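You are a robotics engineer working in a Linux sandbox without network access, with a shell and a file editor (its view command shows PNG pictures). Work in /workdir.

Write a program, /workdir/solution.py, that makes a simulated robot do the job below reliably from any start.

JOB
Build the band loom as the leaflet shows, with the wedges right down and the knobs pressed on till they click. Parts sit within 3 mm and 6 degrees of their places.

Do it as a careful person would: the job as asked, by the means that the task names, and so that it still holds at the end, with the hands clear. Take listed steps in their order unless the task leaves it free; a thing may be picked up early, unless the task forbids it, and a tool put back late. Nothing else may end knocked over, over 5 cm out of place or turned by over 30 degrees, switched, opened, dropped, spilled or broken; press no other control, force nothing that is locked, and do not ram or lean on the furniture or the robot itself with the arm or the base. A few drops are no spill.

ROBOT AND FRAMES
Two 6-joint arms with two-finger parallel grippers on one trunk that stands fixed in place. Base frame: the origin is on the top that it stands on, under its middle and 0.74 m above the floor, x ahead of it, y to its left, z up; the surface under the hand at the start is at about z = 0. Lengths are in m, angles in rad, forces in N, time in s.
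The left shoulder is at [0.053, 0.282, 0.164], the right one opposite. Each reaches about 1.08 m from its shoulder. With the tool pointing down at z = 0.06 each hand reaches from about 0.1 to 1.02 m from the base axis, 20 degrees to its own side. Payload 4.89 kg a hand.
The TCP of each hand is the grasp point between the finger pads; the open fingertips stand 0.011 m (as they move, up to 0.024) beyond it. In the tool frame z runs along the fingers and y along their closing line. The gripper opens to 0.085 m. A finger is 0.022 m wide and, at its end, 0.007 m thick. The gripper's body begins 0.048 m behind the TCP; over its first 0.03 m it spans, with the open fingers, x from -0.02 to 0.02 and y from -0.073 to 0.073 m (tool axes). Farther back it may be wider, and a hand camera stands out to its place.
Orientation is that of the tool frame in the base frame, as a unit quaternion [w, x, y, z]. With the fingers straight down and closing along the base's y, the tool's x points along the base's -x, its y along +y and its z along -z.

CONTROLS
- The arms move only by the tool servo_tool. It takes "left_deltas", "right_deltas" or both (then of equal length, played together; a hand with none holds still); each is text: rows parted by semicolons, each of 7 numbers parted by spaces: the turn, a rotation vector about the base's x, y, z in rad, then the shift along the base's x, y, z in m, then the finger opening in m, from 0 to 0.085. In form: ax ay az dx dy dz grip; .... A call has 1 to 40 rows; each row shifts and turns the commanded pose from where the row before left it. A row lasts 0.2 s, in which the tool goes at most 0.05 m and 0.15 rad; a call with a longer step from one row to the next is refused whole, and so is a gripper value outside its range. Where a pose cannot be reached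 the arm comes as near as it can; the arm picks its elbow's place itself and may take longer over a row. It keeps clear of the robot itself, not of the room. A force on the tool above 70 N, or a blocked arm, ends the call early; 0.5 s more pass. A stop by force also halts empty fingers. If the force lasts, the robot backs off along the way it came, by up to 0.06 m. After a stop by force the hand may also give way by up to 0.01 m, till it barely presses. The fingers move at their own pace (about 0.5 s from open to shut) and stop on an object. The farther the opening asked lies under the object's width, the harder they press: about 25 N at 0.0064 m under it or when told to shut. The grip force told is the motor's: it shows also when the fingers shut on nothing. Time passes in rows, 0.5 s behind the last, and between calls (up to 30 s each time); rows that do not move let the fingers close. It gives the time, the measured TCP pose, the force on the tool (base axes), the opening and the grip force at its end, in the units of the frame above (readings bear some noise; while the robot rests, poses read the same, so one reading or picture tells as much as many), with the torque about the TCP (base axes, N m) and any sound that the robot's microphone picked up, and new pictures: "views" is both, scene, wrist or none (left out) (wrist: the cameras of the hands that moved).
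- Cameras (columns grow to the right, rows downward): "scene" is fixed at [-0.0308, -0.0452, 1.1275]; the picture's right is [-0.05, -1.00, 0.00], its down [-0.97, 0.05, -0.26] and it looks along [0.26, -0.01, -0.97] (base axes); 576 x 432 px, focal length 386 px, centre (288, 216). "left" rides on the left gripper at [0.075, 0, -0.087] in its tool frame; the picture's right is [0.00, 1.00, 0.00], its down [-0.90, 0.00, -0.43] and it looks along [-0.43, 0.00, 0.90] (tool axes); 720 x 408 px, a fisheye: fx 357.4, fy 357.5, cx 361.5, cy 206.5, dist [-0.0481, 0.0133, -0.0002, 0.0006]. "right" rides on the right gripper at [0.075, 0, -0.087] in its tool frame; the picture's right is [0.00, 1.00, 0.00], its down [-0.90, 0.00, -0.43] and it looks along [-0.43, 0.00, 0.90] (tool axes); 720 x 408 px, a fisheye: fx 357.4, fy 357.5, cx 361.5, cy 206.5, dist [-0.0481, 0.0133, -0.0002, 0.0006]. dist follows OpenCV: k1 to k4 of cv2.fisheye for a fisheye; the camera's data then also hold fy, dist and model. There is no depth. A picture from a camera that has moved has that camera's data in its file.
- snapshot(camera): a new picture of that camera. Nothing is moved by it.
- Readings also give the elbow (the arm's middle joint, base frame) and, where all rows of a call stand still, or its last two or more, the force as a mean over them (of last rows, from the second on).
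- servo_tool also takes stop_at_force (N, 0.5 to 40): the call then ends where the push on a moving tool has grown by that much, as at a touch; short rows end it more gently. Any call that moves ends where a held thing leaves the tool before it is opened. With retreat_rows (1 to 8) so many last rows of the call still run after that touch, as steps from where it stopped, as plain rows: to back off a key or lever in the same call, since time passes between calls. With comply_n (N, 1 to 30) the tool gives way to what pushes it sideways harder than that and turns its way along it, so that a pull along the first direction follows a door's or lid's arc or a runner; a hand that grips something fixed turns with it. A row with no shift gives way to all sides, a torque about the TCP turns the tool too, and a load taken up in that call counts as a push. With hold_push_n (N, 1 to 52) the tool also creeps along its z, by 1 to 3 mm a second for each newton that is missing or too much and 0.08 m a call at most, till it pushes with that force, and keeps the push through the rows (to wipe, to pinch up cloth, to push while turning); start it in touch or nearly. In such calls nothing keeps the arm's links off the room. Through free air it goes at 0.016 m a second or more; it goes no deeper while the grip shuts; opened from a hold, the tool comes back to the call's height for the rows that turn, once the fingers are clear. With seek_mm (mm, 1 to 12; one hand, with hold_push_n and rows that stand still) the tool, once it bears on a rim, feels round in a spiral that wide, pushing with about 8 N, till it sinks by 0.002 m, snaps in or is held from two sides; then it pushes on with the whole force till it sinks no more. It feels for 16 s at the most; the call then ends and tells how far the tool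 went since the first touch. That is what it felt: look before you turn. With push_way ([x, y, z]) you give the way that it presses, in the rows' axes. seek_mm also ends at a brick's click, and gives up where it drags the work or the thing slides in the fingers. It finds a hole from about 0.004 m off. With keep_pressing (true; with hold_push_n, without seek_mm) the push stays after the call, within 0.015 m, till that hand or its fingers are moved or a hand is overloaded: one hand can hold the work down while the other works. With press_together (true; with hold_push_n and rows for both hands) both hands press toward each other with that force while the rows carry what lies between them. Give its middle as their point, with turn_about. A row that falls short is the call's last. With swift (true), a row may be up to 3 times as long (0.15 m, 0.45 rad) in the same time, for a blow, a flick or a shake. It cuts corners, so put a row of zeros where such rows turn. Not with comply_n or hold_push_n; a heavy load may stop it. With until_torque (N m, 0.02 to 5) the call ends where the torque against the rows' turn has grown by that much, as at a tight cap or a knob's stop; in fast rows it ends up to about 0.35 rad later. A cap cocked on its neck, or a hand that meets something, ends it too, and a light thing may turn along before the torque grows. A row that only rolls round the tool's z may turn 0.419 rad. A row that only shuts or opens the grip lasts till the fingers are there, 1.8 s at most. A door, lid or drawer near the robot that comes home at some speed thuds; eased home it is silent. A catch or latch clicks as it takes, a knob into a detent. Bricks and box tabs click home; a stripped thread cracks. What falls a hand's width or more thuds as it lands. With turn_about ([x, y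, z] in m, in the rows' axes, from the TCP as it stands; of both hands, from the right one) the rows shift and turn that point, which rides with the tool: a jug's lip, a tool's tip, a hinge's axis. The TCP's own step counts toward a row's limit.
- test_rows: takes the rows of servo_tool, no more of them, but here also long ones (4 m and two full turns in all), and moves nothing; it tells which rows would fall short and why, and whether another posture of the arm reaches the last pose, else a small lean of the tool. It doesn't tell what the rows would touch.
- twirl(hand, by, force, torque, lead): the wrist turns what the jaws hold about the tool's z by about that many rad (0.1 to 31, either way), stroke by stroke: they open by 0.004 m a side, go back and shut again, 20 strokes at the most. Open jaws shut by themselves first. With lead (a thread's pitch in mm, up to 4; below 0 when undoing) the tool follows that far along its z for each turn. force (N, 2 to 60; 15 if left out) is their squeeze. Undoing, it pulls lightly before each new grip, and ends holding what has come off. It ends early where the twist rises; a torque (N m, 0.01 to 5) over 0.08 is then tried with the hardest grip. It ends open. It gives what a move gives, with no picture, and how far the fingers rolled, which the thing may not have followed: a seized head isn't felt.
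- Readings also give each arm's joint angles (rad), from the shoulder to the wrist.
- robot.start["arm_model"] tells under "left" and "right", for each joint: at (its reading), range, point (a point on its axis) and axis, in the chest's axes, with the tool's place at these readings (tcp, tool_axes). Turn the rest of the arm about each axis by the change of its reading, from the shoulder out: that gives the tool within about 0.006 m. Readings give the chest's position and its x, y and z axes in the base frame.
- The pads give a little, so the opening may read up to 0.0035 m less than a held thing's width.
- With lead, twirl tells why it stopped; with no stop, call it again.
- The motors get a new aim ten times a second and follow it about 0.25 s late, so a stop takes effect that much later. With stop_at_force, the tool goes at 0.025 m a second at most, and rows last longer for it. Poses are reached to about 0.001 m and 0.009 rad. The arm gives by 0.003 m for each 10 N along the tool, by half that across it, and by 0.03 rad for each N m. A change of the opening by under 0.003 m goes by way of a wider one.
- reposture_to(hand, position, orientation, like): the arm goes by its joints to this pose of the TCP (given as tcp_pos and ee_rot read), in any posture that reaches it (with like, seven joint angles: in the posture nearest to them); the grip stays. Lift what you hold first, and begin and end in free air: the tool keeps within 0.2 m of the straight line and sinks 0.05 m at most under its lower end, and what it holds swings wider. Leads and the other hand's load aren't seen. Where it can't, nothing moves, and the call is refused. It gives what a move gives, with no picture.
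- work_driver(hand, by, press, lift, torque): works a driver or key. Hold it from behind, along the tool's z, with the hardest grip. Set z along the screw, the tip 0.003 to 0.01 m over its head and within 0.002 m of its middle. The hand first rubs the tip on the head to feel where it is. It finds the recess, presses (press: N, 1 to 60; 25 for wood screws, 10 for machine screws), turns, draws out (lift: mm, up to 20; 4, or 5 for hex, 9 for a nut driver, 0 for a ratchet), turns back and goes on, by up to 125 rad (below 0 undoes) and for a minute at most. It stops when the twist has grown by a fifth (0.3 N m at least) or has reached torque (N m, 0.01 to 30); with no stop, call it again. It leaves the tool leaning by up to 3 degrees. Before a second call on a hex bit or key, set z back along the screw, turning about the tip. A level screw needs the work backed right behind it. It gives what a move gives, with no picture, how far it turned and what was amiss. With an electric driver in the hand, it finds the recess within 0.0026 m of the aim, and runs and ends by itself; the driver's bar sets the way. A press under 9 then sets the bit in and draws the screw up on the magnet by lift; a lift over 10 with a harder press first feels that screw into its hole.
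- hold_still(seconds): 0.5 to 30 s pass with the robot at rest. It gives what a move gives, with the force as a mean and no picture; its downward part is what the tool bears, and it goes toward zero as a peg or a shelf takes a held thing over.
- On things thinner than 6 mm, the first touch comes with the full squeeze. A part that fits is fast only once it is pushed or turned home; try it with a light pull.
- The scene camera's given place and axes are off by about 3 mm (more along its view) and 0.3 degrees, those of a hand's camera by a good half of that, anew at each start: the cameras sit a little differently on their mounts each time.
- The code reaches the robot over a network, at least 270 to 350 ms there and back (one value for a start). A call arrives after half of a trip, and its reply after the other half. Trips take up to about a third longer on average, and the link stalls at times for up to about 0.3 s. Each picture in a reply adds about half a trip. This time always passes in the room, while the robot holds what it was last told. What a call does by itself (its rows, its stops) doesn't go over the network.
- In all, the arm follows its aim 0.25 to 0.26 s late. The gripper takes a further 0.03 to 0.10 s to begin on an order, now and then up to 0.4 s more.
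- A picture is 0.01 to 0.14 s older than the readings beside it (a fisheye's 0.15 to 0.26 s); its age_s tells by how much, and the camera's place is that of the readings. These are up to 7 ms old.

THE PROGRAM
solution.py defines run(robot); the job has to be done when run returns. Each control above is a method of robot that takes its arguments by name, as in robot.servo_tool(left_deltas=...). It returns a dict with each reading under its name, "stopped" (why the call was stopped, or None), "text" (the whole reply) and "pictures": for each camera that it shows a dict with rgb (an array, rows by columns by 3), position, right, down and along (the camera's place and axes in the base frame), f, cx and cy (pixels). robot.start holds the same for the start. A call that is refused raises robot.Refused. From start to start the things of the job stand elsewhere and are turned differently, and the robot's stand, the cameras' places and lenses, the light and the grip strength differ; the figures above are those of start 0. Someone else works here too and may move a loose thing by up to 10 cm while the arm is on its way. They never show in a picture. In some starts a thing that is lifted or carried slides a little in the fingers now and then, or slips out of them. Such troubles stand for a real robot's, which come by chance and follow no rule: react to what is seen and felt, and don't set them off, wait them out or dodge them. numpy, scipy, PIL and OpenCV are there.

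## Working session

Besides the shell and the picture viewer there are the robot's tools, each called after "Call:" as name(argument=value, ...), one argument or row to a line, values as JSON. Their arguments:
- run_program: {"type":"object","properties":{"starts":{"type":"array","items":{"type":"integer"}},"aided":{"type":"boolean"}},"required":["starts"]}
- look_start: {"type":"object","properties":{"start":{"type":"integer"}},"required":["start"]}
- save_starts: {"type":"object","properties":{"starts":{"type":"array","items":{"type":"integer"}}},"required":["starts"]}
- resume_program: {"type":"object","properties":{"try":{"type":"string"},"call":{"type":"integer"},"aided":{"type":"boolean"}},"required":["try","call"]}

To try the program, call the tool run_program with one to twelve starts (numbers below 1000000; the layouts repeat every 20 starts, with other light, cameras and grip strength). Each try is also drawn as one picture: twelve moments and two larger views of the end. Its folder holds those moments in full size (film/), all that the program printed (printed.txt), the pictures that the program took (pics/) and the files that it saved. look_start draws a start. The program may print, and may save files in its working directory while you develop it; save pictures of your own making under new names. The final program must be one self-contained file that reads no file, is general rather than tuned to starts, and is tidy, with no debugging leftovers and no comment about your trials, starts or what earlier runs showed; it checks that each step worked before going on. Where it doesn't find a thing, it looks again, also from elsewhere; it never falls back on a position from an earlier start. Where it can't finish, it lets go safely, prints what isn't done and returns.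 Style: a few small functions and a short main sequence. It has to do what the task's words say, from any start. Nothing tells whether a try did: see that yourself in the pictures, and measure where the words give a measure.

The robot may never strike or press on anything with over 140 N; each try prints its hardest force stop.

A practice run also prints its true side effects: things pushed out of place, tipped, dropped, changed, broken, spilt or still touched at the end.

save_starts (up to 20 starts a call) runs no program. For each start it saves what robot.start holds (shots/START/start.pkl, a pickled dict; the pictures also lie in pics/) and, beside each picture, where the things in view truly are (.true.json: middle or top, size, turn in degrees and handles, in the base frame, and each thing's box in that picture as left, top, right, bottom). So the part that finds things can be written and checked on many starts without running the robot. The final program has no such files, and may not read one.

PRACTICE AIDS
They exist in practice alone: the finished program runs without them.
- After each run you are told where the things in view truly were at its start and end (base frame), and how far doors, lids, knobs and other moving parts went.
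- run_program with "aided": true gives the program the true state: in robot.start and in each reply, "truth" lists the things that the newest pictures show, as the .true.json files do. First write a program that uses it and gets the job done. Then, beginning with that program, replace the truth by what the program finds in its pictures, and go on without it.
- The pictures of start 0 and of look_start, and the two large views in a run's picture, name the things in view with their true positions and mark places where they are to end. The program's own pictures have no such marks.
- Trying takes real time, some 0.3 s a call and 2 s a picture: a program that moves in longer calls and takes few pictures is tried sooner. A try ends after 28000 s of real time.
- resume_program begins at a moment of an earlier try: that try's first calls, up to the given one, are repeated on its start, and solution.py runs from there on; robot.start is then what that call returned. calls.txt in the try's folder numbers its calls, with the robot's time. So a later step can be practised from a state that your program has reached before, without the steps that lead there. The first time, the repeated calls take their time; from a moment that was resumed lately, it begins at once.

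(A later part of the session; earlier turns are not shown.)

```bash
cd /workdir; cat src/g_plan.py src/h_arm.py
```

```text
# ---------------------------------------------------------------- how the parts are held and where they belong

Grasp = namedtuple('Grasp', 'tool width opening')
Plan = namedtuple('Plan', 'cost hand grasp source_turn target_turn')


def grasps(tips, width, opening, leans=(0, 20, -20), yaw=0, roll=0):
    """Grasps in a part's frame, with the fingertips at tips (mm), leaning (degrees) about their closing line."""
    frames = [pose(*np.multiply(tips, MM), yaw * DEG, 0, roll * DEG) @ pose(pitch=lean * DEG) for lean in leans]
    return [Grasp(frame @ flip @ DOWN @ pose(z=-finger_tip(width * MM)), width * MM, opening * MM)
            for frame in frames for flip in HALF_TURNS]


GRASPS = {
    BASE: [grasp for x in (-88, 88) for y in (-34, 34) for grasp in grasps((x, y, 16), 30, 46, [0])],
    SIDE: grasps((0, 0, 40), 14, 36),
    WEDGE: (grasps((0, 0, 61), 8, 28, [0]) + grasps((0, 0, 66), 8, 28, (20, -20, 45, -45))
            + grasps((0, -4.5, 56), 20, 34, [45], 90)),
    BEAM: grasps((0, 0, -7), 22, 36, [0]) + grasps((0, 0, -5), 22, 36, (20, -20)),
    KNOB: grasps((3, 0, -5), 39, 51, [0]) + grasps((-1.3, 0, -7.8), 39, 51, [-45]) + grasps((5, 0, 0), 39, 53, [-90]),
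    HEDDLE: grasps((0, 0, 67), 12, 32),
    SHUTTLE: grasps((0, 0, 14), 11, 22, (0, 20, -20, 40, -40))}
TOPPLED = {shape: grasps((-x, y, z), *fingers, roll=90) + grasps((x, y, z), *fingers, roll=90)  # near an end
           for shape, (x, y, z), *fingers in [(SIDE, (45, 2, 33), 66, 80), (HEDDLE, (77, 3, 15), 30, 42),
                                              (SHUTTLE, (45, 3, 13.3), 26, 40)]}
HANDLES = {KNOB: grasps((12, 0, -3), 39, 49, [0]) + grasps((6, 0, -7), 39, 49, (-25, -45)),  # to slide a part by
           HEDDLE: GRASPS[HEDDLE], SHUTTLE: GRASPS[SHUTTLE]}
PINCHES = {y: grasps((84.5, y * 67.5, 44), 30, 58, [0], 90) for y in (-1, 1)}  # of a knob against its side
TURNS = {BASE: HALF_TURNS[:1], BEAM: HALF_TURNS[:1],  # the turns that leave a shape the same
         KNOB: np.array([flip @ pose(roll=roll * DEG) for flip in HALF_TURNS for roll in range(0, 360, 20)])}


def turns_of(shape):
    return TURNS.get(shape, HALF_TURNS)


class Place:
    """Where a part belongs in the base's frame (mm, degrees), how far out and up from there it begins to go
    in (entry) and is looked at before (hover), and after what lead a part that slides on has caught."""

    def __init__(self, shape, x, y, z, yaw, entry, hover, lead=0):
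        self.shape, self.home, self.lead = shape, pose(x * MM, y * MM, z * MM, yaw * DEG), lead * MM
        self.entry, self.hover = (pose(np.sign(x) * out * MM, 0, up * MM) @ self.home for out, up in (entry, hover))
        self.way = unit(self.home[:3, 3] - self.entry[:3, 3])
        self.overshoot = (1 if shape is KNOB else 3) * MM


STEPS = [[Place(SIDE, x, 0, 0, 90, (41.5, 0), (56, 8), 14) for x in (-72.6, 72.6)],
         [Place(WEDGE, x, y, 10, 90, (0, 25), (6, 34)) for x in (-84, 84) for y in (-34, 34)],
         [Place(BEAM, 0, y, 52, 0, (0, 26), (0, 35)) for y in (-92, 92)],
         [Place(KNOB, 92.7, y, 52, 0, (20, 0), (30, 0), 9) for y in (-92, 92)],
         [Place(HEDDLE, 0, 0, 40, 0, (0, 31), (0, 39))],
         [Place(SHUTTLE, 0, -62, 47.6, 0, (0, 24), (0, 32))]]
SITE = Shape(block(-144, 144, -114, 114, 0, 66))  # the room that the building takes


@lru_cache
def loom_with(places):
    """The shape of the base with parts in those places."""
    parts = [(BASE, pose())] + [(place.shape, place.home) for place in places]
    firm = BASE, SIDE, WEDGE
    return joined([part for part in parts if part[0] in firm], [part for part in parts if part[0] not in firm])


def grasp_costs(choices, turns, places, terrain):
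    """The strain by place, hand, grasp and turn."""
    turned = (places[:, None] @ turns).reshape(-1, 4, 4)
    costs = [[strain(hand, turned @ grasp.tool, grasp.opening, terrain) for grasp in choices] for hand in HANDS]
    return np.reshape(costs, (2, len(choices), len(places), len(turns))).transpose(2, 0, 1, 3)


def costs_at(shape, places, terrain):
    """The strain by place, hand and grasp, with the shape turned as suits best."""
    return grasp_costs(GRASPS[shape], turns_of(shape), places, terrain).min(-1)


@lru_cache
def meets_loom(place):
    """By grasp and turn, whether the hand at the place would meet the parts of the steps before."""
    base, earlier = pose(0.3), itertools.takewhile(lambda step: place not in step, STEPS)
    terrain = Terrain(0, [(BASE, base)] + [(other.shape, base @ other.home) for step in earlier for other in step])
    homes = base @ place.home @ turns_of(place.shape)
    return np.array([terrain.lifts(apply(homes @ grasp.tool, hand_hull(grasp.opening)))[:, 0] > -2 * MM
                     for grasp in GRASPS[place.shape]])


def costs_into(place, bases, terrain):
    """The strain of setting a part in the place, by the base's pose, hand and grasp."""
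    choices = GRASPS[place.shape], turns_of(place.shape)
    costs = np.maximum(*(grasp_costs(*choices, bases @ T, terrain) for T in (place.hover, place.home)))
    return np.where(meets_loom(place), np.inf, costs).min(-1)


def plan_move(shape, source, targets, terrain, choices=None, hands=HANDS):
    """The best of the hands and grasps to take the shape from the source through the targets."""
    turns, choices = turns_of(shape), choices or GRASPS[shape]
    costs = grasp_costs(choices, turns, np.array([source, *targets]), terrain)
    plans = []
    for (h, hand), (g, grasp) in itertools.product(enumerate(HANDS), enumerate(choices)):
        first, last = (links_of(hand, T @ turns @ grasp.tool)[1] for T in (source, targets[-1]))
        total = costs[0, h, g][:, None] + costs[1:, h, g].max(0) + 0.5 * np.abs(first[:, None] - last)
        a, b = np.unravel_index(total.argmin(), total.shape)
        plans.append(Plan(total[a, b], hand, grasp, turns[a], turns[b]))
    return min((plan for plan in plans if plan.hand in hands), key=lambda plan: plan.cost)


def overlaps(shape, T, other, places, margin=8 * MM):
    """For each of the other's places, whether the shape at T stands within the margin of it."""
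    points = apply(inv(places) @ T, shape.outline)
    points[..., 2] = other.middle[2]
    return inside(points, np.array([[other.low, other.high]]), margin).any(-1)


def free_spot(shape, first, onward, near, terrain):
    """A spot on the table near a point, with grasps that also suit the costs (by hand and grasp) of the
    first pick and of the onward move."""
    numbers = RANDOM.uniform([0.1, -0.8, 0, -np.pi, 0, 0], [0.52, 0.6, 0, np.pi, 0, 0], (15000, 6))
    numbers[:, [2, 4, 5]] = RANDOM.choice(STANDS[shape], len(numbers))
    spots = poses(numbers)
    crowded = terrain.lifts(apply(spots, shape.outline) * [1, 1, 0]) > 0
    costs = 8 * norm(spots[:, :2, 3] - near[:2], axis=1) + crowded @ [100, 100, 5, 2]
    some = np.union1d(*(np.argsort(costs + RANDOM.uniform(0, luck, len(costs)))[:250] for luck in (3, 60)))
    there = costs_at(shape, spots[some], terrain)
    costs = (costs[some] + (first + there).min((1, 2)) + np.minimum((there + onward).min((1, 2)), 20)
             + np.minimum(there, 10).mean((1, 2)))
    if costs.min() > 100:
        raise Trouble(f'there is no way to move the {NAMES[shape]}')
    return spots[some[costs.argmin()]]


def drag_path(start, sites, count=8):
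    """The base's poses on the straight way to each of the sites."""
    ends = np.array([[*T[:3, 3], heading(start) + wrapped(heading(T) - heading(start)), 0, 0] for T in [start, *sites]])
    return poses(np.linspace(ends[0], ends[1:], count, axis=1))


def room_costs(base, sites, loose, terrain):
    """For each site, what it costs to drag the base there and to clear the way and the room."""
    swept, shifts = drag_path(base, sites)[:, 1:], np.abs(sites - base)[:, :2]
    dragged = shifts.max((1, 2)) > 1e-6
    costs = 1.5 * dragged + 15 * norm(shifts[..., 3], axis=1) + 1.7 * norm(shifts[..., 0], axis=1)
    costs += (terrain.lifts(apply(sites, SITE.outline[::2]) * [1, 1, 0]) > 0) @ [100, 20, 2, 1]
    costs += 100 * (terrain.lifts(apply(swept, BASE.outline[::3]) * [1, 1, 0])[..., 1] > 0).any(1)
    for shape, T in loose:
        in_way = overlaps(shape, T, BASE, swept).any(1) & dragged
        costs += np.maximum(in_way * (4 if shape is SIDE else 2), overlaps(shape, T, SITE, sites))
    return costs


def work_costs(sites, sources, terrain):
    """For each site, the strain of all the steps there."""
    costs = [grasp_costs(pinches, TURNS[BASE], sites, terrain).min((1, 2, 3)) for pinches in PINCHES.values()]
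    for step in STEPS:
        shape = step[0].shape
        first = costs_at(shape, np.array([T for kind, T in sources if kind is shape]), terrain).min(0)
        first = np.minimum(first, 8) + 8 * np.isinf(first).all(1, keepdims=True)  # with a new grip, or hand
        costs += [(costs_into(place, sites, terrain) + (shape is not KNOB) * first).min((1, 2)) for place in step]
    return 0.5 * np.minimum(costs, 100).sum(0)


def choose_site(base, loose, sources, terrain):
    """Where the base is best built on: near where it is, with room and reach for every step and few of
    the loose things in the way. The terrain holds neither them nor the base."""
    def score(numbers):
        return -room_costs(base, poses(numbers), loose, terrain) - work_costs(poses(numbers), sources, terrain)

    spread = np.array([0.06, 0.09, 0, 0.9, 0, 0])
    numbers = [*base[:3, 3], heading(base), 0, 0] + RANDOM.normal(size=(4000, 6)) * spread * (np.arange(4000) > 0)[:, None]
    costs = room_costs(base, poses(numbers), loose, terrain)
    numbers = numbers[np.union1d(np.argsort(costs + RANDOM.uniform(0, 20, len(costs)))[:160], 0)]
    return pose(*climb(score, numbers[np.argsort(-score(numbers))[:4]], spread / 6, rounds=3, tries=10)[0])


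# ---------------------------------------------------------------- moving an arm

STILL = [np.zeros(6)]


class Arm:
    """One arm with its readings, the pose that it was last sent to (aim), its camera and what it holds."""

    def __init__(self, robot, hand):
        self.robot, self.hand = robot, hand
        self.correction, self.opening = np.eye(4), 0.085
        self.held = self.grasp = self.offset = self.first_offset = self.source = None
        self.read(robot.start)
        self.aim, self.mount = self.tool, inv(self.tool) @ camera_pose(robot.start['pictures'][hand])

    def read(self, reply):
        self.tool = pose(*reply[self.hand + '_tcp_pos'])
        self.tool[:3, :3] = Rotation.from_quat(np.roll(reply[self.hand + '_ee_rot'], -1)).as_matrix()
        self.width = reply[self.hand + '_width']

    def is_at(self, goal, distance, angle):
        error = twist_between(self.tool, goal)
        return norm(error[3:]) < distance and norm(error[:3]) < angle

    def send(self, twists, **options):
        """Plays the rows, and checks that what was held is still in the hand."""
        rows = '; '.join(' '.join(f'{number:.6f}' for number in [*twist, self.opening]) for twist in twists)
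        reply = self.robot.servo_tool(**{self.hand + '_deltas': rows}, **options)
        self.read(reply)
        self.aim = reduce(moved, twists, self.aim)
        if reply['stopped'] or not self.is_at(self.aim, 4 * MM, 1.5 * DEG):
            self.aim = self.tool
        if self.held:
            self.held.pose = self.tool @ self.offset
            if self.width < self.grasp.width - 5 * MM:
                thing, self.held = self.held, None
                raise Trouble(f'the {NAMES[thing.shape]} slipped out of the hand')
        return reply

    def twists(self, path, step):
        """Rows along the path, of at most the step in length."""
        rows = []
        for a, b in zip([self.aim, *path], path):
            twist = twist_between(a, b)
            count = int(max(norm(twist[3:]) / step, norm(twist[:3]) / 0.14)) + 1
            rows += [twist / count] * count
        return rows

    def follow(self, path, step=0.04):
        rows = self.twists(path, step) + STILL * 2
        for first in range(0, len(rows), 38):
            stopped = self.send(rows[first:first + 38])['stopped']
            if stopped:
                raise Trouble(f'the {self.hand} arm was stopped: {stopped}')
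        if not self.is_at(path[-1], 8 * MM, 3 * DEG):
            raise OutOfReach(f'the {self.hand} arm fell short')
        self.aim = moved(self.aim, 0.4 * twist_between(self.aim, self.tool))

    def bring(self, T):
        """Brings the held thing to a pose close by."""
        self.follow([T @ inv(self.offset)], 0.01)

    def push(self, shift, step, force=6):
        """Shifts the tool till it meets the force; gives the distance that was left."""
        goal = pose(*shift) @ self.aim
        self.send(self.twists([goal], max(step, norm(shift) / 39)), stop_at_force=force)
        return (goal[:3, 3] - self.tool[:3, 3]) @ unit(shift)

    def wiggle(self, shift):
        """Presses the held thing lightly down and, shifted lengthwise, swings its one end and then the other."""
        frame = pose(*self.held.pose[:3, 3], heading(self.held.pose))
        swing = np.interp(np.arange(18), [-1, 3.5, 12.5, 17], [0, 1, -1, 0]) * 1.4 * DEG
        path = [frame @ pose(shift + end, yaw=turn) @ pose(-end) @ inv(frame) @ self.aim
                for end in (-72 * MM, 72 * MM) for turn in swing]
        self.send(self.twists(path + [self.aim], 0.01), hold_push_n=4, push_way=[0, 0, -1])
        self.aim = self.tool

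    def hold(self, thing):
        """Notes how the gripped thing sits: the fingers have centred it, the rest is as the tool came."""
        x, _, z, _ = (inv(self.tool) @ thing.pose @ self.grasp.tool)[:, 3]
        self.held, self.source = thing, thing.pose
        self.offset = self.first_offset = pose(x, 0, z) @ inv(self.grasp.tool)

    def grip(self, opening):
        self.opening = opening
        return self.send(STILL)

    def release(self, away=UP):
        """Lets go and draws clear."""
        opening, self.held, self.grasp = self.grasp.opening, None, None
        self.grip(opening)
        self.follow([pose(*HOVER * away) @ self.tool], 0.02)

    def view(self):
        picture = self.robot.snapshot(camera=self.hand)['pictures'][self.hand]
        return View(picture, self.tool, self.width, self.correction)
```

```bash
cd /workdir; cat src/i_bench.py
```

```text
# ---------------------------------------------------------------- what is known of the table, and looking at it

INVENTORY = [BASE, KNOB, KNOB, SHUTTLE, WEDGE, WEDGE, WEDGE, WEDGE, SIDE, SIDE, RACK, HEDDLE, BEAM, BEAM, CRADLE]
SURVEY = {'left': [(0.47, 0.42), (0.31, 0.3), (0.47, 0.16), (0.24, 0.14), (0.36, 0.02)],  # the camera's x and y
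          'right': [(0.47, -0.58), (0.31, -0.58), (0.47, -0.32), (0.25, -0.22), (0.24, -0.08), (0.47, -0.08)]}
LOOKOUT = (0.47, -0.3)  # from where the right hand looks for the wall
PLAY = {BEAM: (7, 4, 4), KNOB: (9, 3, 3), HEDDLE: (5, 3, 3), SHUTTLE: (8, 3, 3)}  # mm about a seat; others have 3


class Thing:
    """A part or holder: its pose, whether that was seen, the place that it fills and its shift from the middle of that."""

    def __init__(self, shape):
        self.shape, self.pose, self.place, self.shift = shape, None, None, 0.0
        self.seen, self.clicked, self.moves = False, False, 0


def levelled(shape, T):
    """A round part's pose with its z turned upward about its axis."""
    if shape not in (BEAM, KNOB) or abs(T[2, 0]) > 0.95:
        return T
    return T @ pose(roll=np.arctan2(-T[2, 1], T[2, 2]))


def deviation(shape, T, home):
    """How far the shape at T is from home: the shift in home's axes, and the angle."""
    angles = [norm(twist_between(home, one)[:3]) for one in levelled(shape, T) @ turns_of(shape)]
    return apply(inv(home) @ T, shape.middle[None])[0] - shape.middle, min(angles)


class Bench:
    """The two arms and the things on the table."""

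    def __init__(self, robot):
        self.robot, self.arms = robot, {hand: Arm(robot, hand) for hand in HANDS}
        self.arm = self.arms['right']
        self.things = [Thing(shape) for shape in INVENTORY]
        self.base = self.focus = self.things[0]  # the focus is the thing in work
        self.site, self.explored, self.has_room, self.wall = None, False, False, -np.inf
        self.fixed, self.clutter = np.zeros((2, *CELLS), np.float32)

    def all(self, shape):
        return [thing for thing in self.things if thing.shape is shape and thing.pose is not None]

    def loose(self):
        return [thing for thing in self.things if thing.shape in STANDS and not thing.place]

    def mounted(self):
        return [thing for thing in self.things if thing.place]

    def free_places(self):
        return [place for place in sum(STEPS, []) if place not in [thing.place for thing in self.things]]

    def seat(self, thing, place, slack=0.0):
        """Notes the thing as being in the place if its pose says so; tells whether it does."""
        home = self.base.pose @ place.home
        shift, angle = deviation(thing.shape, thing.pose, home)
        if norm(shift / np.add(PLAY.get(thing.shape, 3), slack)) < 1 * MM and angle < 6 * DEG:
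            thing.place, thing.pose, thing.shift = place, home, shift[0]
        return thing.place is place

    def move(self, thing, T):
        """Notes a thing's new pose; the mounted parts go along with the base."""
        thing.pose = T
        for part in self.mounted() if thing is self.base else ():
            part.pose = T @ part.place.home

    def model(self, thing):
        """The shape to look for, and the things that it is made of: the base counts with the mounted parts."""
        if thing is self.base:
            return loom_with(tuple(part.place for part in self.mounted())), [thing] + self.mounted()
        return thing.shape, [thing]

    def solids(self, *without):
        return [(thing.shape, thing.pose) for thing in self.things if thing.pose is not None and thing not in without]

    def terrain(self, *without, also=()):
        return Terrain(np.maximum(self.fixed, self.clutter), self.solids(*without) + list(also), self.wall)

    def use(self, hand):
        """The arm of that hand, with the other one parked."""
        if self.arm.hand != hand:
            self.park()
            self.arm = self.arms[hand]
        return self.arm

    def park(self):
        self.travel(parked(self.arm.hand))

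    def travel(self, goal):
        arm = self.arm
        hull = hand_hull(arm.grasp.width if arm.held else arm.opening)
        if arm.held:
            hull = np.vstack([hull, apply(arm.offset, arm.held.shape.outline)])
        path = route(arm.hand, arm.tool, goal, hull, self.terrain(arm.held), arm.held and arm.held.shape)
        arm.follow(path, 0.03 if arm.held else 0.045)

    def view_from(self, hand, tool):
        """A view from the tool pose, or from as near to it as the arm gets."""
        self.use(hand).opening = 0.085
        with suppress(OutOfReach):
            self.travel(tool)
        return self.arm.view()

    def view_over(self, hand, spot):
        """A view from high over the spot, or from as near to it as the wall allows; near the robot it looks back."""
        cameras = [pose(x, y, 0.49, yaw, 1.5 * (0.47 - x))
                   for x, y in np.linspace(spot, LOOKOUT, 8) for yaw in (0, 0.25, -0.25)]
        tools = cameras @ pose(yaw=-np.pi / 2, roll=np.pi) @ inv(self.arms[hand].mount)
        free = ease(hand, tools, Terrain(0, [], self.wall)) > 0.1
        return self.view_from(hand, tools[free.argmax() if free.any() else -1])

    def survey(self, scatter=0.0):
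        """Views that cover the table, by hand."""
        return {hand: [self.view_over(hand, spot + RANDOM.uniform(0, scatter, 2)) for spot in SURVEY[hand]]
                for hand in sorted(HANDS, key=lambda hand: hand != self.arm.hand)}

    def viewpoints(self, hand, point, distance, count):
        """Tool poses that turn the camera on the point from different sides, and the share of sides in reach."""
        aim = apply(self.arms[hand].mount, distance * UP[None])[0]
        numbers = np.c_[np.tile(point, (200, 1)), RANDOM.uniform([-np.pi, -10 * DEG, 0], [np.pi, 20 * DEG, 0], (200, 3))]
        tools = poses(numbers) @ DOWN @ pose(*-aim)
        tools = tools[strain(hand, tools, 0.085, self.terrain()) < 2.5]
        order = np.argsort(links_of(hand, tools)[1])
        chosen = order[(np.linspace(0.1, 0.9, count) * len(order)).astype(int)] if len(order) else order
        return tools[chosen], len(order) / 200

    def look_around(self, point, distance, count):
        options = {hand: self.viewpoints(hand, point, distance, count) for hand in HANDS}
        hand = max(HANDS, key=lambda hand: options[hand][1] + 0.3 * (hand == self.arm.hand))
        return [self.view_from(hand, tool) for tool in options[hand][0]]

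    def refit(self, thing, views, least=FAIR_FIT, freedom=None):
        """Fits the thing near where it is believed to be; tells whether it is there."""
        shape, members = self.model(thing)
        found = fit(shape, thing.pose, views, self.solids(*members), freedom_of(*freedom or LOOSENESS.get(shape, FLAT)))
        if found.quality > least:
            self.move(thing, found.pose)
        return found.quality > least

    def hints(self, thing):
        """Poses that the things found so far suggest for the thing."""
        hints = [] if thing.pose is None else [thing.pose]
        if thing.shape is BEAM:
            hints += [beam.pose @ pose(y=y * MM) for beam in self.all(BEAM) if beam.seen for y in (-55, 55)]
        if thing.shape is CRADLE:
            hints += [pose(*beam.pose[:2, 3], 0, heading(beam.pose)) for beam in self.all(BEAM)]
        return hints + [self.base.pose @ place.home for place in self.free_places() if place.shape is thing.shape]

    def locate(self, volume, things):
        """Checks the things against the views, and searches for those that aren't where they were."""
        for thing in things:
            thing.seen = thing.seen and self.refit(thing, volume.nearest(thing.pose), GOOD_FIT)
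        for thing in self.things:
            if (self.base if thing.place else thing).seen:
                volume.erase(thing.shape, thing.pose)
        for thing in things:
            if not thing.seen:
                shape, members = self.model(thing)
                others = [(other.shape, other.pose) for other in self.things if other.seen and other not in members]
                found = search(shape, volume, others, self.hints(thing))
                thing.seen = found.quality > GOOD_FIT
                if thing.seen or thing.pose is None:
                    self.move(thing, levelled(shape, found.pose))
                    volume.erase(shape, thing.pose)
        self.clutter *= grown(heights_of(self.solids()), 25 * MM) == 0

    def look_again(self, point):
        """Looks round the point from close by, and locates the base and the loose things that were near it."""
        views = self.look_around(point * [1, 1, 0], 0.28, 3)
        near = [thing for thing in self.things if not thing.place
                and norm((thing.pose[:3, 3] - point)[:2]) < (0.2 if thing is self.base else 0.12)]
        if views:
            self.locate(Volume(views), sorted(near, key=lambda thing: (thing is not self.base, thing is not self.focus)))

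    def map_ground(self, views):
        """Notes what else there is: the leaflets, the robot's feet, the wall, and anything unknown as a block."""
        x, y, _ = np.moveaxis(FLOOR, -1, 0)
        self.fixed = leaflet_heights(views, self.wall)
        self.fixed[(np.hypot(x, y) < 0.05) | (np.hypot(x - 0.06, np.abs(y) - 0.42) < 0.08) | (y < self.wall)] = 0.1
        known = (grown(self.fixed, 16 * MM) > 0) | (grown(heights_of(self.solids()), 25 * MM) > 0)
        unknown = cv2.morphologyEx(np.float32(~bare_table(views) & ~known), cv2.MORPH_OPEN, np.ones((4, 4)))
        self.clutter = 0.125 * cv2.morphologyEx(unknown, cv2.MORPH_CLOSE, np.ones((15, 15))) * ~known

    def set_cameras(self, views):
        """Finds the base in the views (by hand), adds close views of it, and sets the cameras right on it."""
        def find_base():
            return search(BASE, Volume(sum(views.values(), []), 8 * MM), [])

        found = find_base()
        self.base.pose, self.fixed = found.pose, np.minimum(self.fixed, np.float32(0.1))
        for hand in sorted(HANDS, key=lambda hand: hand != self.arm.hand):
            tools, _ = self.viewpoints(hand, self.base.pose[:3, 3], 0.27, 3)
            views[hand] += [self.view_from(hand, tool) for tool in tools]
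        self.base.pose, corrections = calibrate((found if found.quality > GOOD_FIT else find_base()).pose, views)
        self.base.seen = True
        for hand, arm in self.arms.items():
            arm.correction = arm.correction @ corrections[hand]
            for view in views[hand]:
                view.camera = view.camera @ corrections[hand]

    def find_rack(self, volume):
        """Finds the rack together with the wedges and the heddle that stand in it."""
        rack = search(FULL_RACK, volume, self.solids()).pose
        for shape, T in RACK_PARTS:
            thing = next(thing for thing in self.things if thing.shape is shape and not thing.seen)
            thing.pose, thing.seen = rack @ T, True

    def explore(self):
        """Finds the wall and everything on the table."""
        self.fixed[:] = 0.29
        for self.arm in self.arms.values():
            self.park()
        self.wall = find_wall([self.view_over('right', LOOKOUT)])
        views = self.survey()
        self.wall = find_wall(views['right'])
        self.set_cameras(views)
        volume = Volume(sum(views.values(), []))
        self.find_rack(volume)
        self.locate(volume, self.things)
        self.map_ground(volume.views)
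        self.explored = True
        for thing in self.things:
            if not thing.seen:
                self.look_again(thing.pose[:3, 3])
```

```bash
cd /workdir; cat src/j_job.py; cat dev/hooks.py
```

```text
# ---------------------------------------------------------------- handling a part

WIGGLES = np.array([0, 2.2, -2.2]) * MM


def take(bench, thing, way, freedom=None):
    """Looks at the thing from just before the arm's grasp, goes to it along the way and grips it."""
    arm, grasp, name = bench.arm, bench.arm.grasp, NAMES[thing.shape]
    arm.opening = grasp.opening
    bench.travel(pose(*-HOVER * way) @ thing.pose @ grasp.tool)
    if not bench.refit(thing, [arm.view()], freedom=freedom):
        raise Trouble(f'the {name} is not where it was')
    arm.follow([pose(*-0.8 * HOVER * way) @ thing.pose @ grasp.tool])
    if arm.push(0.8 * HOVER * way, 5 * MM) > 4.5 * MM:
        raise Trouble(f'the fingers met something on their way to the {name}')
    arm.grip(0)
    if abs(arm.width - grasp.width + 1 * MM) > 4 * MM:
        raise Trouble(f'the grip missed the {name}')
    arm.hold(thing)


def pick(bench, thing, plan):
    """Takes the thing from above as planned."""
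    if not np.isfinite(plan.cost):
        raise Trouble(f'there is no way to move the {NAMES[thing.shape]}')
    bench.focus, thing.pose = thing, thing.pose @ plan.source_turn
    bench.use(plan.hand).grasp = plan.grasp
    take(bench, thing, -UP)
    draw_out(bench)


def draw_out(bench):
    """Draws a held part that is partly in a place back out of it."""
    arm, base = bench.arm, bench.base.pose
    for place in bench.free_places():
        back = (place.entry - inv(base) @ arm.held.pose)[:3, 3]
        if place.shape is arm.held.shape and 0 < -back @ place.way < 0.05 and norm(np.cross(back, place.way)) < 6 * MM:
            arm.follow([pose(*base[:3, :3] @ place.way * (back @ place.way)) @ arm.tool], 0.005)


def goes_home(arm, home, way, overshoot, shifts=()):
    """Pushes the held part along the way, wiggling it by the shifts while it stops short; tells whether it got home."""
    def arrives(force):
        depth = (home - arm.held.pose)[:3, 3] @ way + overshoot
        return arm.push(way * depth, 2 * MM, force) < overshoot + 5.5 * MM

    return arrives(5) or any(arm.wiggle(shift) or arrives(13) for shift in shifts)


def set_down(bench, T, shifts=()):
    """Carries the held thing to T, lowers it till it touches and lets go."""
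    arm, thing = bench.arm, bench.arm.held
    bench.travel(raised(T @ inv(arm.offset), 28 * MM))
    if not goes_home(arm, T, -UP, 3 * MM, shifts):
        raise Trouble(f'the {NAMES[thing.shape]} met something on its way down')
    arm.release()
    thing.pose = T


def spot_for(bench, thing, first):
    """A free spot outside the building's room, from where the thing can go on to its place."""
    shape, terrain = thing.shape, bench.terrain(thing)
    reserved = [(BASE, T) for T in drag_path(bench.base.pose, [bench.site])[0]] + [(SITE, bench.site)]
    onward = [costs_into(place, bench.site[None], terrain)[0] for place in bench.free_places() if place.shape is shape]
    return free_spot(shape, first, np.min(onward, 0), thing.pose[:3, 3], bench.terrain(thing, also=reserved))


def lay_down(bench):
    """Sets what the hand holds down on a free spot."""
    arm, thing = bench.arm, bench.arm.held
    in_use = [[hand == arm.hand and grasp is arm.grasp for grasp in GRASPS[thing.shape]] for hand in HANDS]
    spot = spot_for(bench, thing, np.where(in_use, 0, np.inf))
    set_down(bench, spot @ plan_move(thing.shape, spot, [spot], bench.terrain(thing), [arm.grasp], [arm.hand]).target_turn)


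def stand_up(bench, thing):
    """Picks a toppled part up by an end, passes it to the other hand, and sets it down upright."""
    meetings = {hand: pose(0.33, 0, 0.17, roll=45 * DEG * side) for hand, side in HANDS.items()}
    plan = min((plan_move(thing.shape, thing.pose, [T], bench.terrain(thing), TOPPLED[thing.shape], [hand])
                for hand, T in meetings.items()), key=lambda plan: plan.cost)
    pick(bench, thing, plan)
    giver, taker = bench.arm, bench.arms[OTHER[plan.hand]]
    bench.travel(meetings[plan.hand] @ plan.target_turn @ inv(giver.offset))
    bench.arm, taker.grasp = taker, min(GRASPS[thing.shape][:2], key=lambda grasp: (thing.pose @ grasp.tool)[0, 0])
    try:
        take(bench, thing, -thing.pose[:3, 2], ([1, 1, 3], [2, 2, 1]))
    finally:
        leaving = giver if taker.held else taker
        bench.arm = leaving
        leaving.release(-1.6 * leaving.tool[:3, 2])
        bench.use(OTHER[leaving.hand])
    taker.source = None
    lay_down(bench)


def put_aside(bench, thing):
    """Moves the thing to a free spot where it can be taken well."""
    bench.focus, terrain = thing, bench.terrain(thing)
    thing.moves += 1
    if thing.moves > 6:
        raise Trouble(f'no good spot was found for the {NAMES[thing.shape]}')
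    if thing.shape in TOPPLED and thing.pose[2, 2] < 0.7:
        return stand_up(bench, thing)
    spot = spot_for(bench, thing, costs_at(thing.shape, thing.pose[None], terrain)[0])
    plan = plan_move(thing.shape, thing.pose, [spot], terrain)
    pick(bench, thing, plan)
    set_down(bench, spot @ plan.target_turn)


def in_the_way(bench, shape, places):
    """The loose parts that stand where the shape would at one of the places."""
    return [thing for thing in bench.loose() if overlaps(thing.shape, thing.pose, shape, np.array(places)).any()]


def drag(bench, path):
    """Drags the base along as much of the path as one grasp allows."""
    base, terrain = bench.base, bench.terrain(bench.base)
    plan = plan_move(BASE, base.pose, path, terrain)
    if not np.isfinite(plan.cost) and len(path) > 2:
        return drag(bench, path[:-1])
    pick(bench, base, plan)
    bench.arm.follow(list(path @ plan.grasp.tool), 0.008)
    bench.arm.release()
    base.pose = path[-1]
    if not bench.refit(base, [bench.arm.view()]):
        raise Trouble('the base did not follow the hand')


def make_room(bench):
    """Drags the base to where the loom can be built, if it isn't there, and clears its way first."""
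    base, loose = bench.base, bench.all(SIDE) + bench.all(KNOB)
    bench.site = choose_site(base.pose, [(thing.shape, thing.pose) for thing in loose], bench.solids(),
                             bench.terrain(base, *loose))
    for _ in range(3):
        shift, angle = deviation(BASE, base.pose, bench.site)
        if norm(shift) > 8 * MM or angle > 4 * DEG:
            path = drag_path(base.pose, [bench.site])[0]
            for thing in in_the_way(bench, BASE, path):
                put_aside(bench, thing)
            drag(bench, path)
    bench.has_room = True


# ---------------------------------------------------------------- putting a part in its place

PROBES = np.array([(0, 0), (0, 0), (1, 0), (-1, 0), (0, 1), (0, -1), (2, 0), (-2, 0), (0, 2), (0, -2)]) * MM


def look_in_hand(bench, view):
    """Measures how the held thing sits between the fingers."""
    arm, thing = bench.arm, bench.arm.held
    freedom = freedom_of([0.5, 2, 0.5], [1.5, 0.4, 2.5], arm.tool, thing.pose[:3, 3] - arm.tool[:3, 3])
    found = fit(thing.shape, thing.pose, [view], bench.solids(thing), freedom)
    if found.quality > FAIR_FIT:
        thing.pose, arm.offset = found.pose, inv(arm.tool) @ found.pose


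def loom_frame(bench, place, view):
    """Where the base is according to the parts that carry the place, as the view shows them."""
    if not bench.refit(bench.base, [view]):
        raise Trouble('the loom is not where it was')
    if place.shape in (SIDE, WEDGE):
        return bench.base.pose
    y, notches = place.home[1, 3], []
    for side in sorted(bench.all(SIDE), key=lambda side: side.place.home[0, 3]):
        found = fit(SIDE, side.pose, [view], bench.solids(side), freedom_of([0, 0, 0.2], [0.6, 0.4, 0], side.pose))
        notches.append(apply(found.pose if found.quality > GOOD_FIT else side.pose, np.array([[y, 0, 0]]))[0])
    a, b = notches
    return pose(*(a + b)[:2] / 2, 0, np.arctan2(*(b - a)[1::-1])) @ pose(y=-y)


def stand_on_table(arm):
    """Lowers the held side till its foot lies flat on the table, which tells how it sits in the hand."""
    if arm.push(-14 * MM * UP, 2 * MM) < 1.5 * MM:
        raise Trouble('the side did not meet the table')
    arm.offset = inv(arm.tool) @ pose(*arm.held.pose[:2, 3], 0, heading(arm.held.pose))


def catches(bench, place, way):
    """Starts the held part on its tenons or stub. A miss meets no force, for the loom is light, but shifts it."""
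    before = bench.base.pose @ place.home
    bench.arm.push(way * place.lead, 2 * MM)
    seen = bench.refit(bench.base, [bench.arm.view()])
    return seen and (bench.base.pose @ place.home - before)[:3, 3] @ way < place.lead / 3.5


def goes_in(bench, frame, place, turn, probe):
    """Sets the held part in from the place's entry, off its middle by the probe; tells whether it went home."""
    arm, way = bench.arm, frame[:3, :3] @ place.way
    entry = pose(*probe[0] * frame[:3, 1] + probe[1] * np.cross(way, frame[:3, 1])) @ frame @ place.entry @ turn
    if place.shape is SIDE:
        arm.bring(raised(entry, 8 * MM))
        stand_on_table(arm)
    else:
        arm.bring(entry)
    if not place.lead or catches(bench, place, way):
        if goes_home(arm, bench.base.pose @ place.home, way, place.overshoot, () if place.lead else WIGGLES):
            return True
    arm.bring(entry)
    return False


def insert(bench, place, turn):
    """Sets the held part in; if it doesn't go at once, looks anew and feels round."""
    arm = bench.arm
    for tries, probe in enumerate(PROBES if place.lead else PROBES[:3]):
        view = arm.view()
        arm.offset, arm.held.pose = arm.first_offset, arm.tool @ arm.first_offset
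        if tries % 2 or place.shape is KNOB:
            look_in_hand(bench, view)
        if goes_in(bench, loom_frame(bench, place, view), place, turn, probe):
            return
    raise Trouble(f'the {NAMES[place.shape]} does not go in')


def sits(bench, thing, place, views):
    """Whether the views show the thing in the place; one view alone tells less exactly."""
    alone = len(views) == 1
    thing.place, thing.pose = None, bench.base.pose @ place.home
    freedom = [0.7 if alone else 2] * 3, (2, 2, 1 if alone else 2)
    return bench.refit(thing, views, freedom=freedom) and bench.seat(thing, place, alone * 1)


def choose_move(bench, places):
    """The best loose part for one of the places, that place, the plan, and what must be moved first."""
    shape, base, options = places[0].shape, bench.base.pose, []
    for thing, place in itertools.product([thing for thing in bench.loose() if thing.shape is shape], places):
        targets = [base @ place.hover, base @ place.home]
        blockers = [other for other in in_the_way(bench, shape, targets) if other is not thing and shape is SIDE]
        plan = plan_move(shape, thing.pose, targets, bench.terrain(thing, *blockers))
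        cost = (min(plan.cost, 50) + 10 * len(blockers) + 10 * norm((thing.pose - targets[0])[:3, 3])
                + (plan.hand != bench.arm.hand) + 100 * (not thing.seen))
        options.append((cost, thing, place, plan, blockers))
    _, thing, place, plan, blockers = min(options, key=lambda option: option[0])
    if shape is SIDE:
        blockers += [other for other in in_the_way(bench, SITE, [base]) if other.shape is KNOB and other.moves < 2]
    return thing, place, plan, blockers + [thing] * int(plan.cost > 12 + 10 * thing.moves)


def mount(bench, places):
    """Puts a loose part in one of the places, or first moves one from where it hinders or is hard to take."""
    bench.site = bench.base.pose
    thing, place, plan, to_move = choose_move(bench, places)
    if to_move:
        return put_aside(bench, to_move[0])
    pick(bench, thing, plan)
    thing.clicked = False
    bench.travel(bench.base.pose @ place.hover @ plan.target_turn @ inv(bench.arm.offset))
    insert(bench, place, plan.target_turn)
    bench.arm.release()
    view = bench.arm.view()
    if not (bench.refit(bench.base, [view]) and sits(bench, thing, place, [view])):
        raise Trouble(f'the {NAMES[thing.shape]} does not sit in its place')


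def click_knob(bench, knob):
    """Pinches the knob against the side till it clicks."""
    bench.focus, pinches = knob, PINCHES[np.sign(knob.place.home[1, 3])]
    costs = grasp_costs(pinches, TURNS[BASE], bench.base.pose[None], bench.terrain(knob, *bench.all(BEAM)))
    costs = costs[0, :, :, 0] + [[hand != bench.arm.hand] for hand in HANDS]
    if not np.isfinite(costs.min()):
        raise Trouble('there is no way to pinch the knob')
    h, g = np.unravel_index(costs.argmin(), costs.shape)
    arm = bench.use(list(HANDS)[h])
    arm.grasp, arm.opening = pinches[g], pinches[g].opening
    bench.travel(raised(bench.base.pose @ arm.grasp.tool, HOVER))
    if arm.push(-HOVER * UP, 5 * MM) > 4.5 * MM:
        raise Trouble('the fingers met something on their way to the knob')
    heard = any('snap' in reply['text'] for reply in (arm.grip(0), arm.send(STILL * 3)))
    knob.clicked = heard or abs(arm.width - arm.grasp.width) < 1 * MM
    arm.release()
    bench.refit(bench.base, [arm.view()])
    if not knob.clicked:
        raise Trouble('the knob did not click')


# ---------------------------------------------------------------- the job

MAX_TROUBLES = 12


def inspect(bench):
    """Looks at the loom from three sides; a part that doesn't sit counts as loose again."""
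    views = bench.look_around(bench.base.pose[:3, 3], 0.3, 3)
    if not (views and bench.refit(bench.base, views)):
        raise Trouble('the loom is not where it was')
    for thing in bench.mounted():
        if not sits(bench, thing, thing.place, views):
            bench.focus = thing
            raise Trouble(f'the {NAMES[thing.shape]} does not sit in its place')


def centre(bench, thing):
    """Slides a mounted part along the loom to the middle of its play; a knob takes its beam along."""
    pick(bench, thing, plan_move(thing.shape, thing.pose, [thing.pose], bench.terrain(thing), HANDLES[thing.shape]))
    bench.arm.follow([pose(*-thing.shift * bench.base.pose[:3, 0]) @ bench.arm.tool])
    bench.arm.release()


def true_up(bench):
    """Inspects the loom and centres the parts that have play, till all sit right."""
    for limit in (1.4 * MM, 2 * MM, 2.5 * MM):
        inspect(bench)
        askew = [thing for thing in bench.mounted() if thing.shape in HANDLES and abs(thing.shift) > limit]
        if not askew:
            return
        for thing in askew:
            centre(bench, thing)
    raise Trouble('a part does not stay in the middle of its place')


def free_hand(bench):
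    """Puts what the hand holds back where it came from or, if that failed before, on a free spot."""
    arm = bench.arm
    if arm.held in bench.loose():
        draw_out(bench)
        source, arm.source, arm.offset = arm.source, None, arm.first_offset
        lay_down(bench) if source is None else set_down(bench, source, WIGGLES)
    elif arm.grasp:
        arm.release()


def take_stock(bench):
    """Finds out where things are after a trouble."""
    free_hand(bench)
    thing = bench.focus
    thing.seen = bool(thing.place)
    bench.look_again(thing.pose[:3, 3])
    if not (thing.seen and bench.base.seen):
        bench.locate(Volume(sum(bench.survey(0.03).values(), [])), [bench.base] + bench.loose())
    for thing, place in itertools.product(bench.loose(), bench.free_places()):
        if thing.seen and thing.shape is place.shape:
            bench.seat(thing, place)
    bench.has_room = bool(bench.mounted())


def build(bench):
    """Does what is left of the leaflet's steps, in their order."""
    if not bench.has_room:
        make_room(bench)
    while True:
        for knob in bench.all(KNOB):
            if knob.place and not knob.clicked:
                click_knob(bench, knob)
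        free = bench.free_places()
        if not free:
            return true_up(bench)
        mount(bench, [place for place in free if place.shape is free[0].shape])


def attempt(bench, *steps):
    """Takes the steps; tells whether all of them worked."""
    try:
        for step in steps:
            step(bench)
    except (Trouble, bench.robot.Refused) as trouble:
        print(f'Trouble: {trouble}.')
        return False
    return True


def run(robot):
    bench = Bench(robot)
    done = any(attempt(bench, take_stock if bench.explored else Bench.explore, build) for _ in range(MAX_TROUBLES))
    if not attempt(bench, free_hand):
        attempt(bench, lambda bench: bench.arm.release())
    attempt(bench, Bench.park)
    missing = [f'{NAMES[place.shape]} not in place' for place in bench.free_places()]
    missing += ['knob not clicked' for knob in bench.all(KNOB) if knob.place and not knob.clicked]
    print('The loom is built.' if done else f'Not done: {", ".join(missing) or "the last check"}.')


# ======================= development hooks
import pickle as _pk, time as _tm, sys as _sys, traceback as _tb
_LOG = open('log.txt', 'w'); _VIEWS = []; _FITS = []; _ST = dict(truth=None, calls=0, t=0)
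def _log(*a): __import__('builtins').print('[%d]' % _ST['calls'], *a, file=_LOG, flush=True)
def _r(v, k=1000, d=1): return ' '.join(('%.' + str(d) + 'f') % (x * k) for x in np.ravel(v))
_TN = {BASE: 'loom base', SIDE: 'loom side', WEDGE: 'loom wedge', BEAM: 'loom beam', KNOB: 'beam knob', HEDDLE: 'heddle', SHUTTLE: 'stick shuttle', RACK: 'wedge holder', CRADLE: 'beam holder'}
def _nm(shape): return NAMES.get(shape, 'kit' if shape is FULL_RACK else 'loom')
def _terr(shape, T, views):
    if shape not in NAMES: shape = RACK if shape is FULL_RACK else BASE
    c = apply(T, shape.middle[None])[0]
    L = [np.array(t['centre']) for v in views for t in (v.truth or []) if t['name'] == _TN[shape]]
    if not L: return ''
    return 'err ' + _r(c - min(L, key=lambda p: norm(p - c)), d=0)
class _Robot:
    def __init__(s, r): s.r = r; s.start = r.start; s.Refused = r.Refused
    def __getattr__(s, n):
        def f(**k):
            d = getattr(s.r, n)(**k); _ST['calls'] += 1
            if d.get('pictures'): _ST['truth'] = d.get('truth')
            if 't' in d: _ST['t'] = d['t']; _ST['last'] = d
            extra = [l[:110] for l in d.get('text', '').split('\n') if l.startswith('heard') or 'reach' in l]
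            if d.get('stopped') or extra: _log('      !', str(d.get('stopped'))[:60], extra)
            return d
        return f
_view = Arm.view
def _v(s):
    v = _view(s); v.truth = _ST['truth']; v.index = len(_VIEWS); v.hand = s.hand
    _VIEWS.append(dict(pic={k: x for k, x in v.picture.items() if k != 'rgb'}, tool=v.tool, opening=v.opening, hand=s.hand, truth=v.truth, call=_ST['calls']))
    return v
Arm.view = _v
_fit = fit
def fit(shape, T, views, others, freedom):
    f = _fit(shape, T, views, others, freedom); who = _sys._getframe(1).f_code.co_name
    if who in ('refit', 'look_in_hand', 'loom_frame'):
        up = _sys._getframe(2).f_code.co_name if who == 'refit' else 'hand' if who == 'look_in_hand' else 'notch'
        d = twist_between(T, f.pose); m = apply(f.pose, shape.middle[None]) - apply(T, shape.middle[None])
        _log('    fit#%d %s %s v%s q%.2f n%d d %s / %s' % (len(_FITS), up[:6], _nm(shape), ','.join(str(v.index) for v in views), f.quality, f.count, _r(m @ T[:3, :3]), _r(d[:3] @ T[:3, :3], 1 / DEG)), _terr(shape, f.pose, views))
        _FITS.append(dict(who=up, shape=_nm(shape), places=[sum(STEPS, []).index(t.place) for t in _ST['bench'].mounted()], T=T, views=[v.index for v in views], cams=[v.camera for v in views], others=[(NAMES[s], P) for s, P in others], freedom=freedom, result=tuple(f)))
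    return f
def _wrap(obj, name, before=None, after=None):
    f = obj[name] if isinstance(obj, dict) else getattr(obj, name)
    def g(*a, **k):
        if before: _log(before(*a, **k))
        r = f(*a, **k)
        if after: _log(after(r, *a, **k))
        return r
    g.__name__ = name
    obj.__setitem__(name, g) if isinstance(obj, dict) else setattr(obj, name, g)
_G = globals()
_wrap(_G, 'search', after=lambda r, s, vol, *a: '  search %s q%.2f n%d at %s %s' % (_nm(s), r.quality, r.count, _r(r.pose[:3, 3], d=0), _terr(s, r.pose, vol.views)))
_wrap(_G, 'calibrate', after=lambda r, T, v: 'calibrate %s %s' % (['%s | %s' % (_r(twist_between(np.eye(4), c)[:3]), _r(c[:3, 3])) for c in r[1].values()], _terr(BASE, r[0], sum(v.values(), []))))
_wrap(_G, 'choose_site', after=lambda r, base, *a: 'site %s %d' % (_r((r - base)[:2, 3], d=0), wrapped(heading(r) - heading(base)) / DEG))
_wrap(_G, 'pick', before=lambda b, t, p: 'PICK %s %s at %s lean %d cost %.1f t=%d cpu=%d' % (NAMES[t.shape], p.hand, _r(t.pose[:3, 3], d=0), np.arccos(np.clip(-(t.pose @ p.source_turn @ p.grasp.tool)[2, 2], -1, 1)) / DEG, p.cost, _ST['t'], _tm.process_time()))
_wrap(_G, 'stand_up', before=lambda b, t: 'STAND UP ' + NAMES[t.shape])
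_wrap(_G, 'put_aside', before=lambda b, t: 'ASIDE ' + NAMES[t.shape])
_wrap(_G, 'insert', before=lambda b, p, t: '  insert %s' % _r(p.home[:3, 3], d=0))
_wrap(_G, 'inspect', before=lambda b: 'INSPECT')
_wrap(_G, 'click_knob', before=lambda b, k: 'CLICK')
_wrap(_G, 'catches', after=lambda r, *a: '    catches %s' % r)
_wrap(_G, 'find_wall', after=lambda r, *a: 'wall %.3f' % r)
_print = print
def print(*a, **k):
    _log('SAY', *a)
    if not str(a[0]).startswith('Trouble'): _print(str(a[0])[:60])
_isin = Bench.seat
def _ii(b, t, p, *a):
    d = deviation(t.shape, t.pose, b.base.pose @ p.home); r = _isin(b, t, p, *a)
    if norm(d[0]) < 0.03: _log('  seat %s %s %s / %.1f' % (NAMES[t.shape], r, _r(d[0]), d[1] / DEG))
    return r
Bench.seat = _ii
_wrap(_G, 'centre', before=lambda b, t: 'CENTRE %s %.1f' % (NAMES[t.shape], t.shift * 1000))
_bi = Bench.__init__
def _b(s, r): _ST['bench'] = s; _bi(s, r)
Bench.__init__ = _b
_wrap(Arm, 'push', after=lambda r, s, sh, *a: '    push %.0f left %.1f f %s' % (norm(sh) * 1000, r * 1000, _r(_ST['last'][s.hand + '_ft_force'], 1)))
_wrap(Arm, 'wiggle', after=lambda r, s, sh: '    wiggle %.1f -> z %.1f f %s' % (sh * 1000, s.held.pose[2, 3] * 1000, _r(_ST['last'][s.hand + '_ft_force'], 1)))
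_wrap(Arm, 'grip', after=lambda r, s, o: '    grip %.0f -> %.1f' % (o * 1000, s.width * 1000))
_wrap(Arm, 'bring', after=lambda r, s, g: '    bring %s' % _r(twist_between(s.held.pose, g)))
_mg = Bench.map_ground
def _m(s, vol):
    _mg(s, vol); h = np.maximum(np.maximum(s.fixed, s.clutter), heights_of(s.solids()))
    cv2.imwrite('ground.png', (np.sqrt(np.clip(h / 0.27, 0, 1)) * 255).astype(np.uint8)[::-1, ::-1])
Bench.map_ground = _m
_run = run
def run(robot):
    try: _run(_Robot(robot))
    except Exception: _log('CRASH', _tb.format_exc()); print('CRASH')
    _log('END t=%d cpu=%d' % (_ST['t'], _tm.process_time()))
    _pk.dump(dict(views=_VIEWS, fits=_FITS), open('dump.pkl', 'wb'))
MAX_TROUBLES = 4
```

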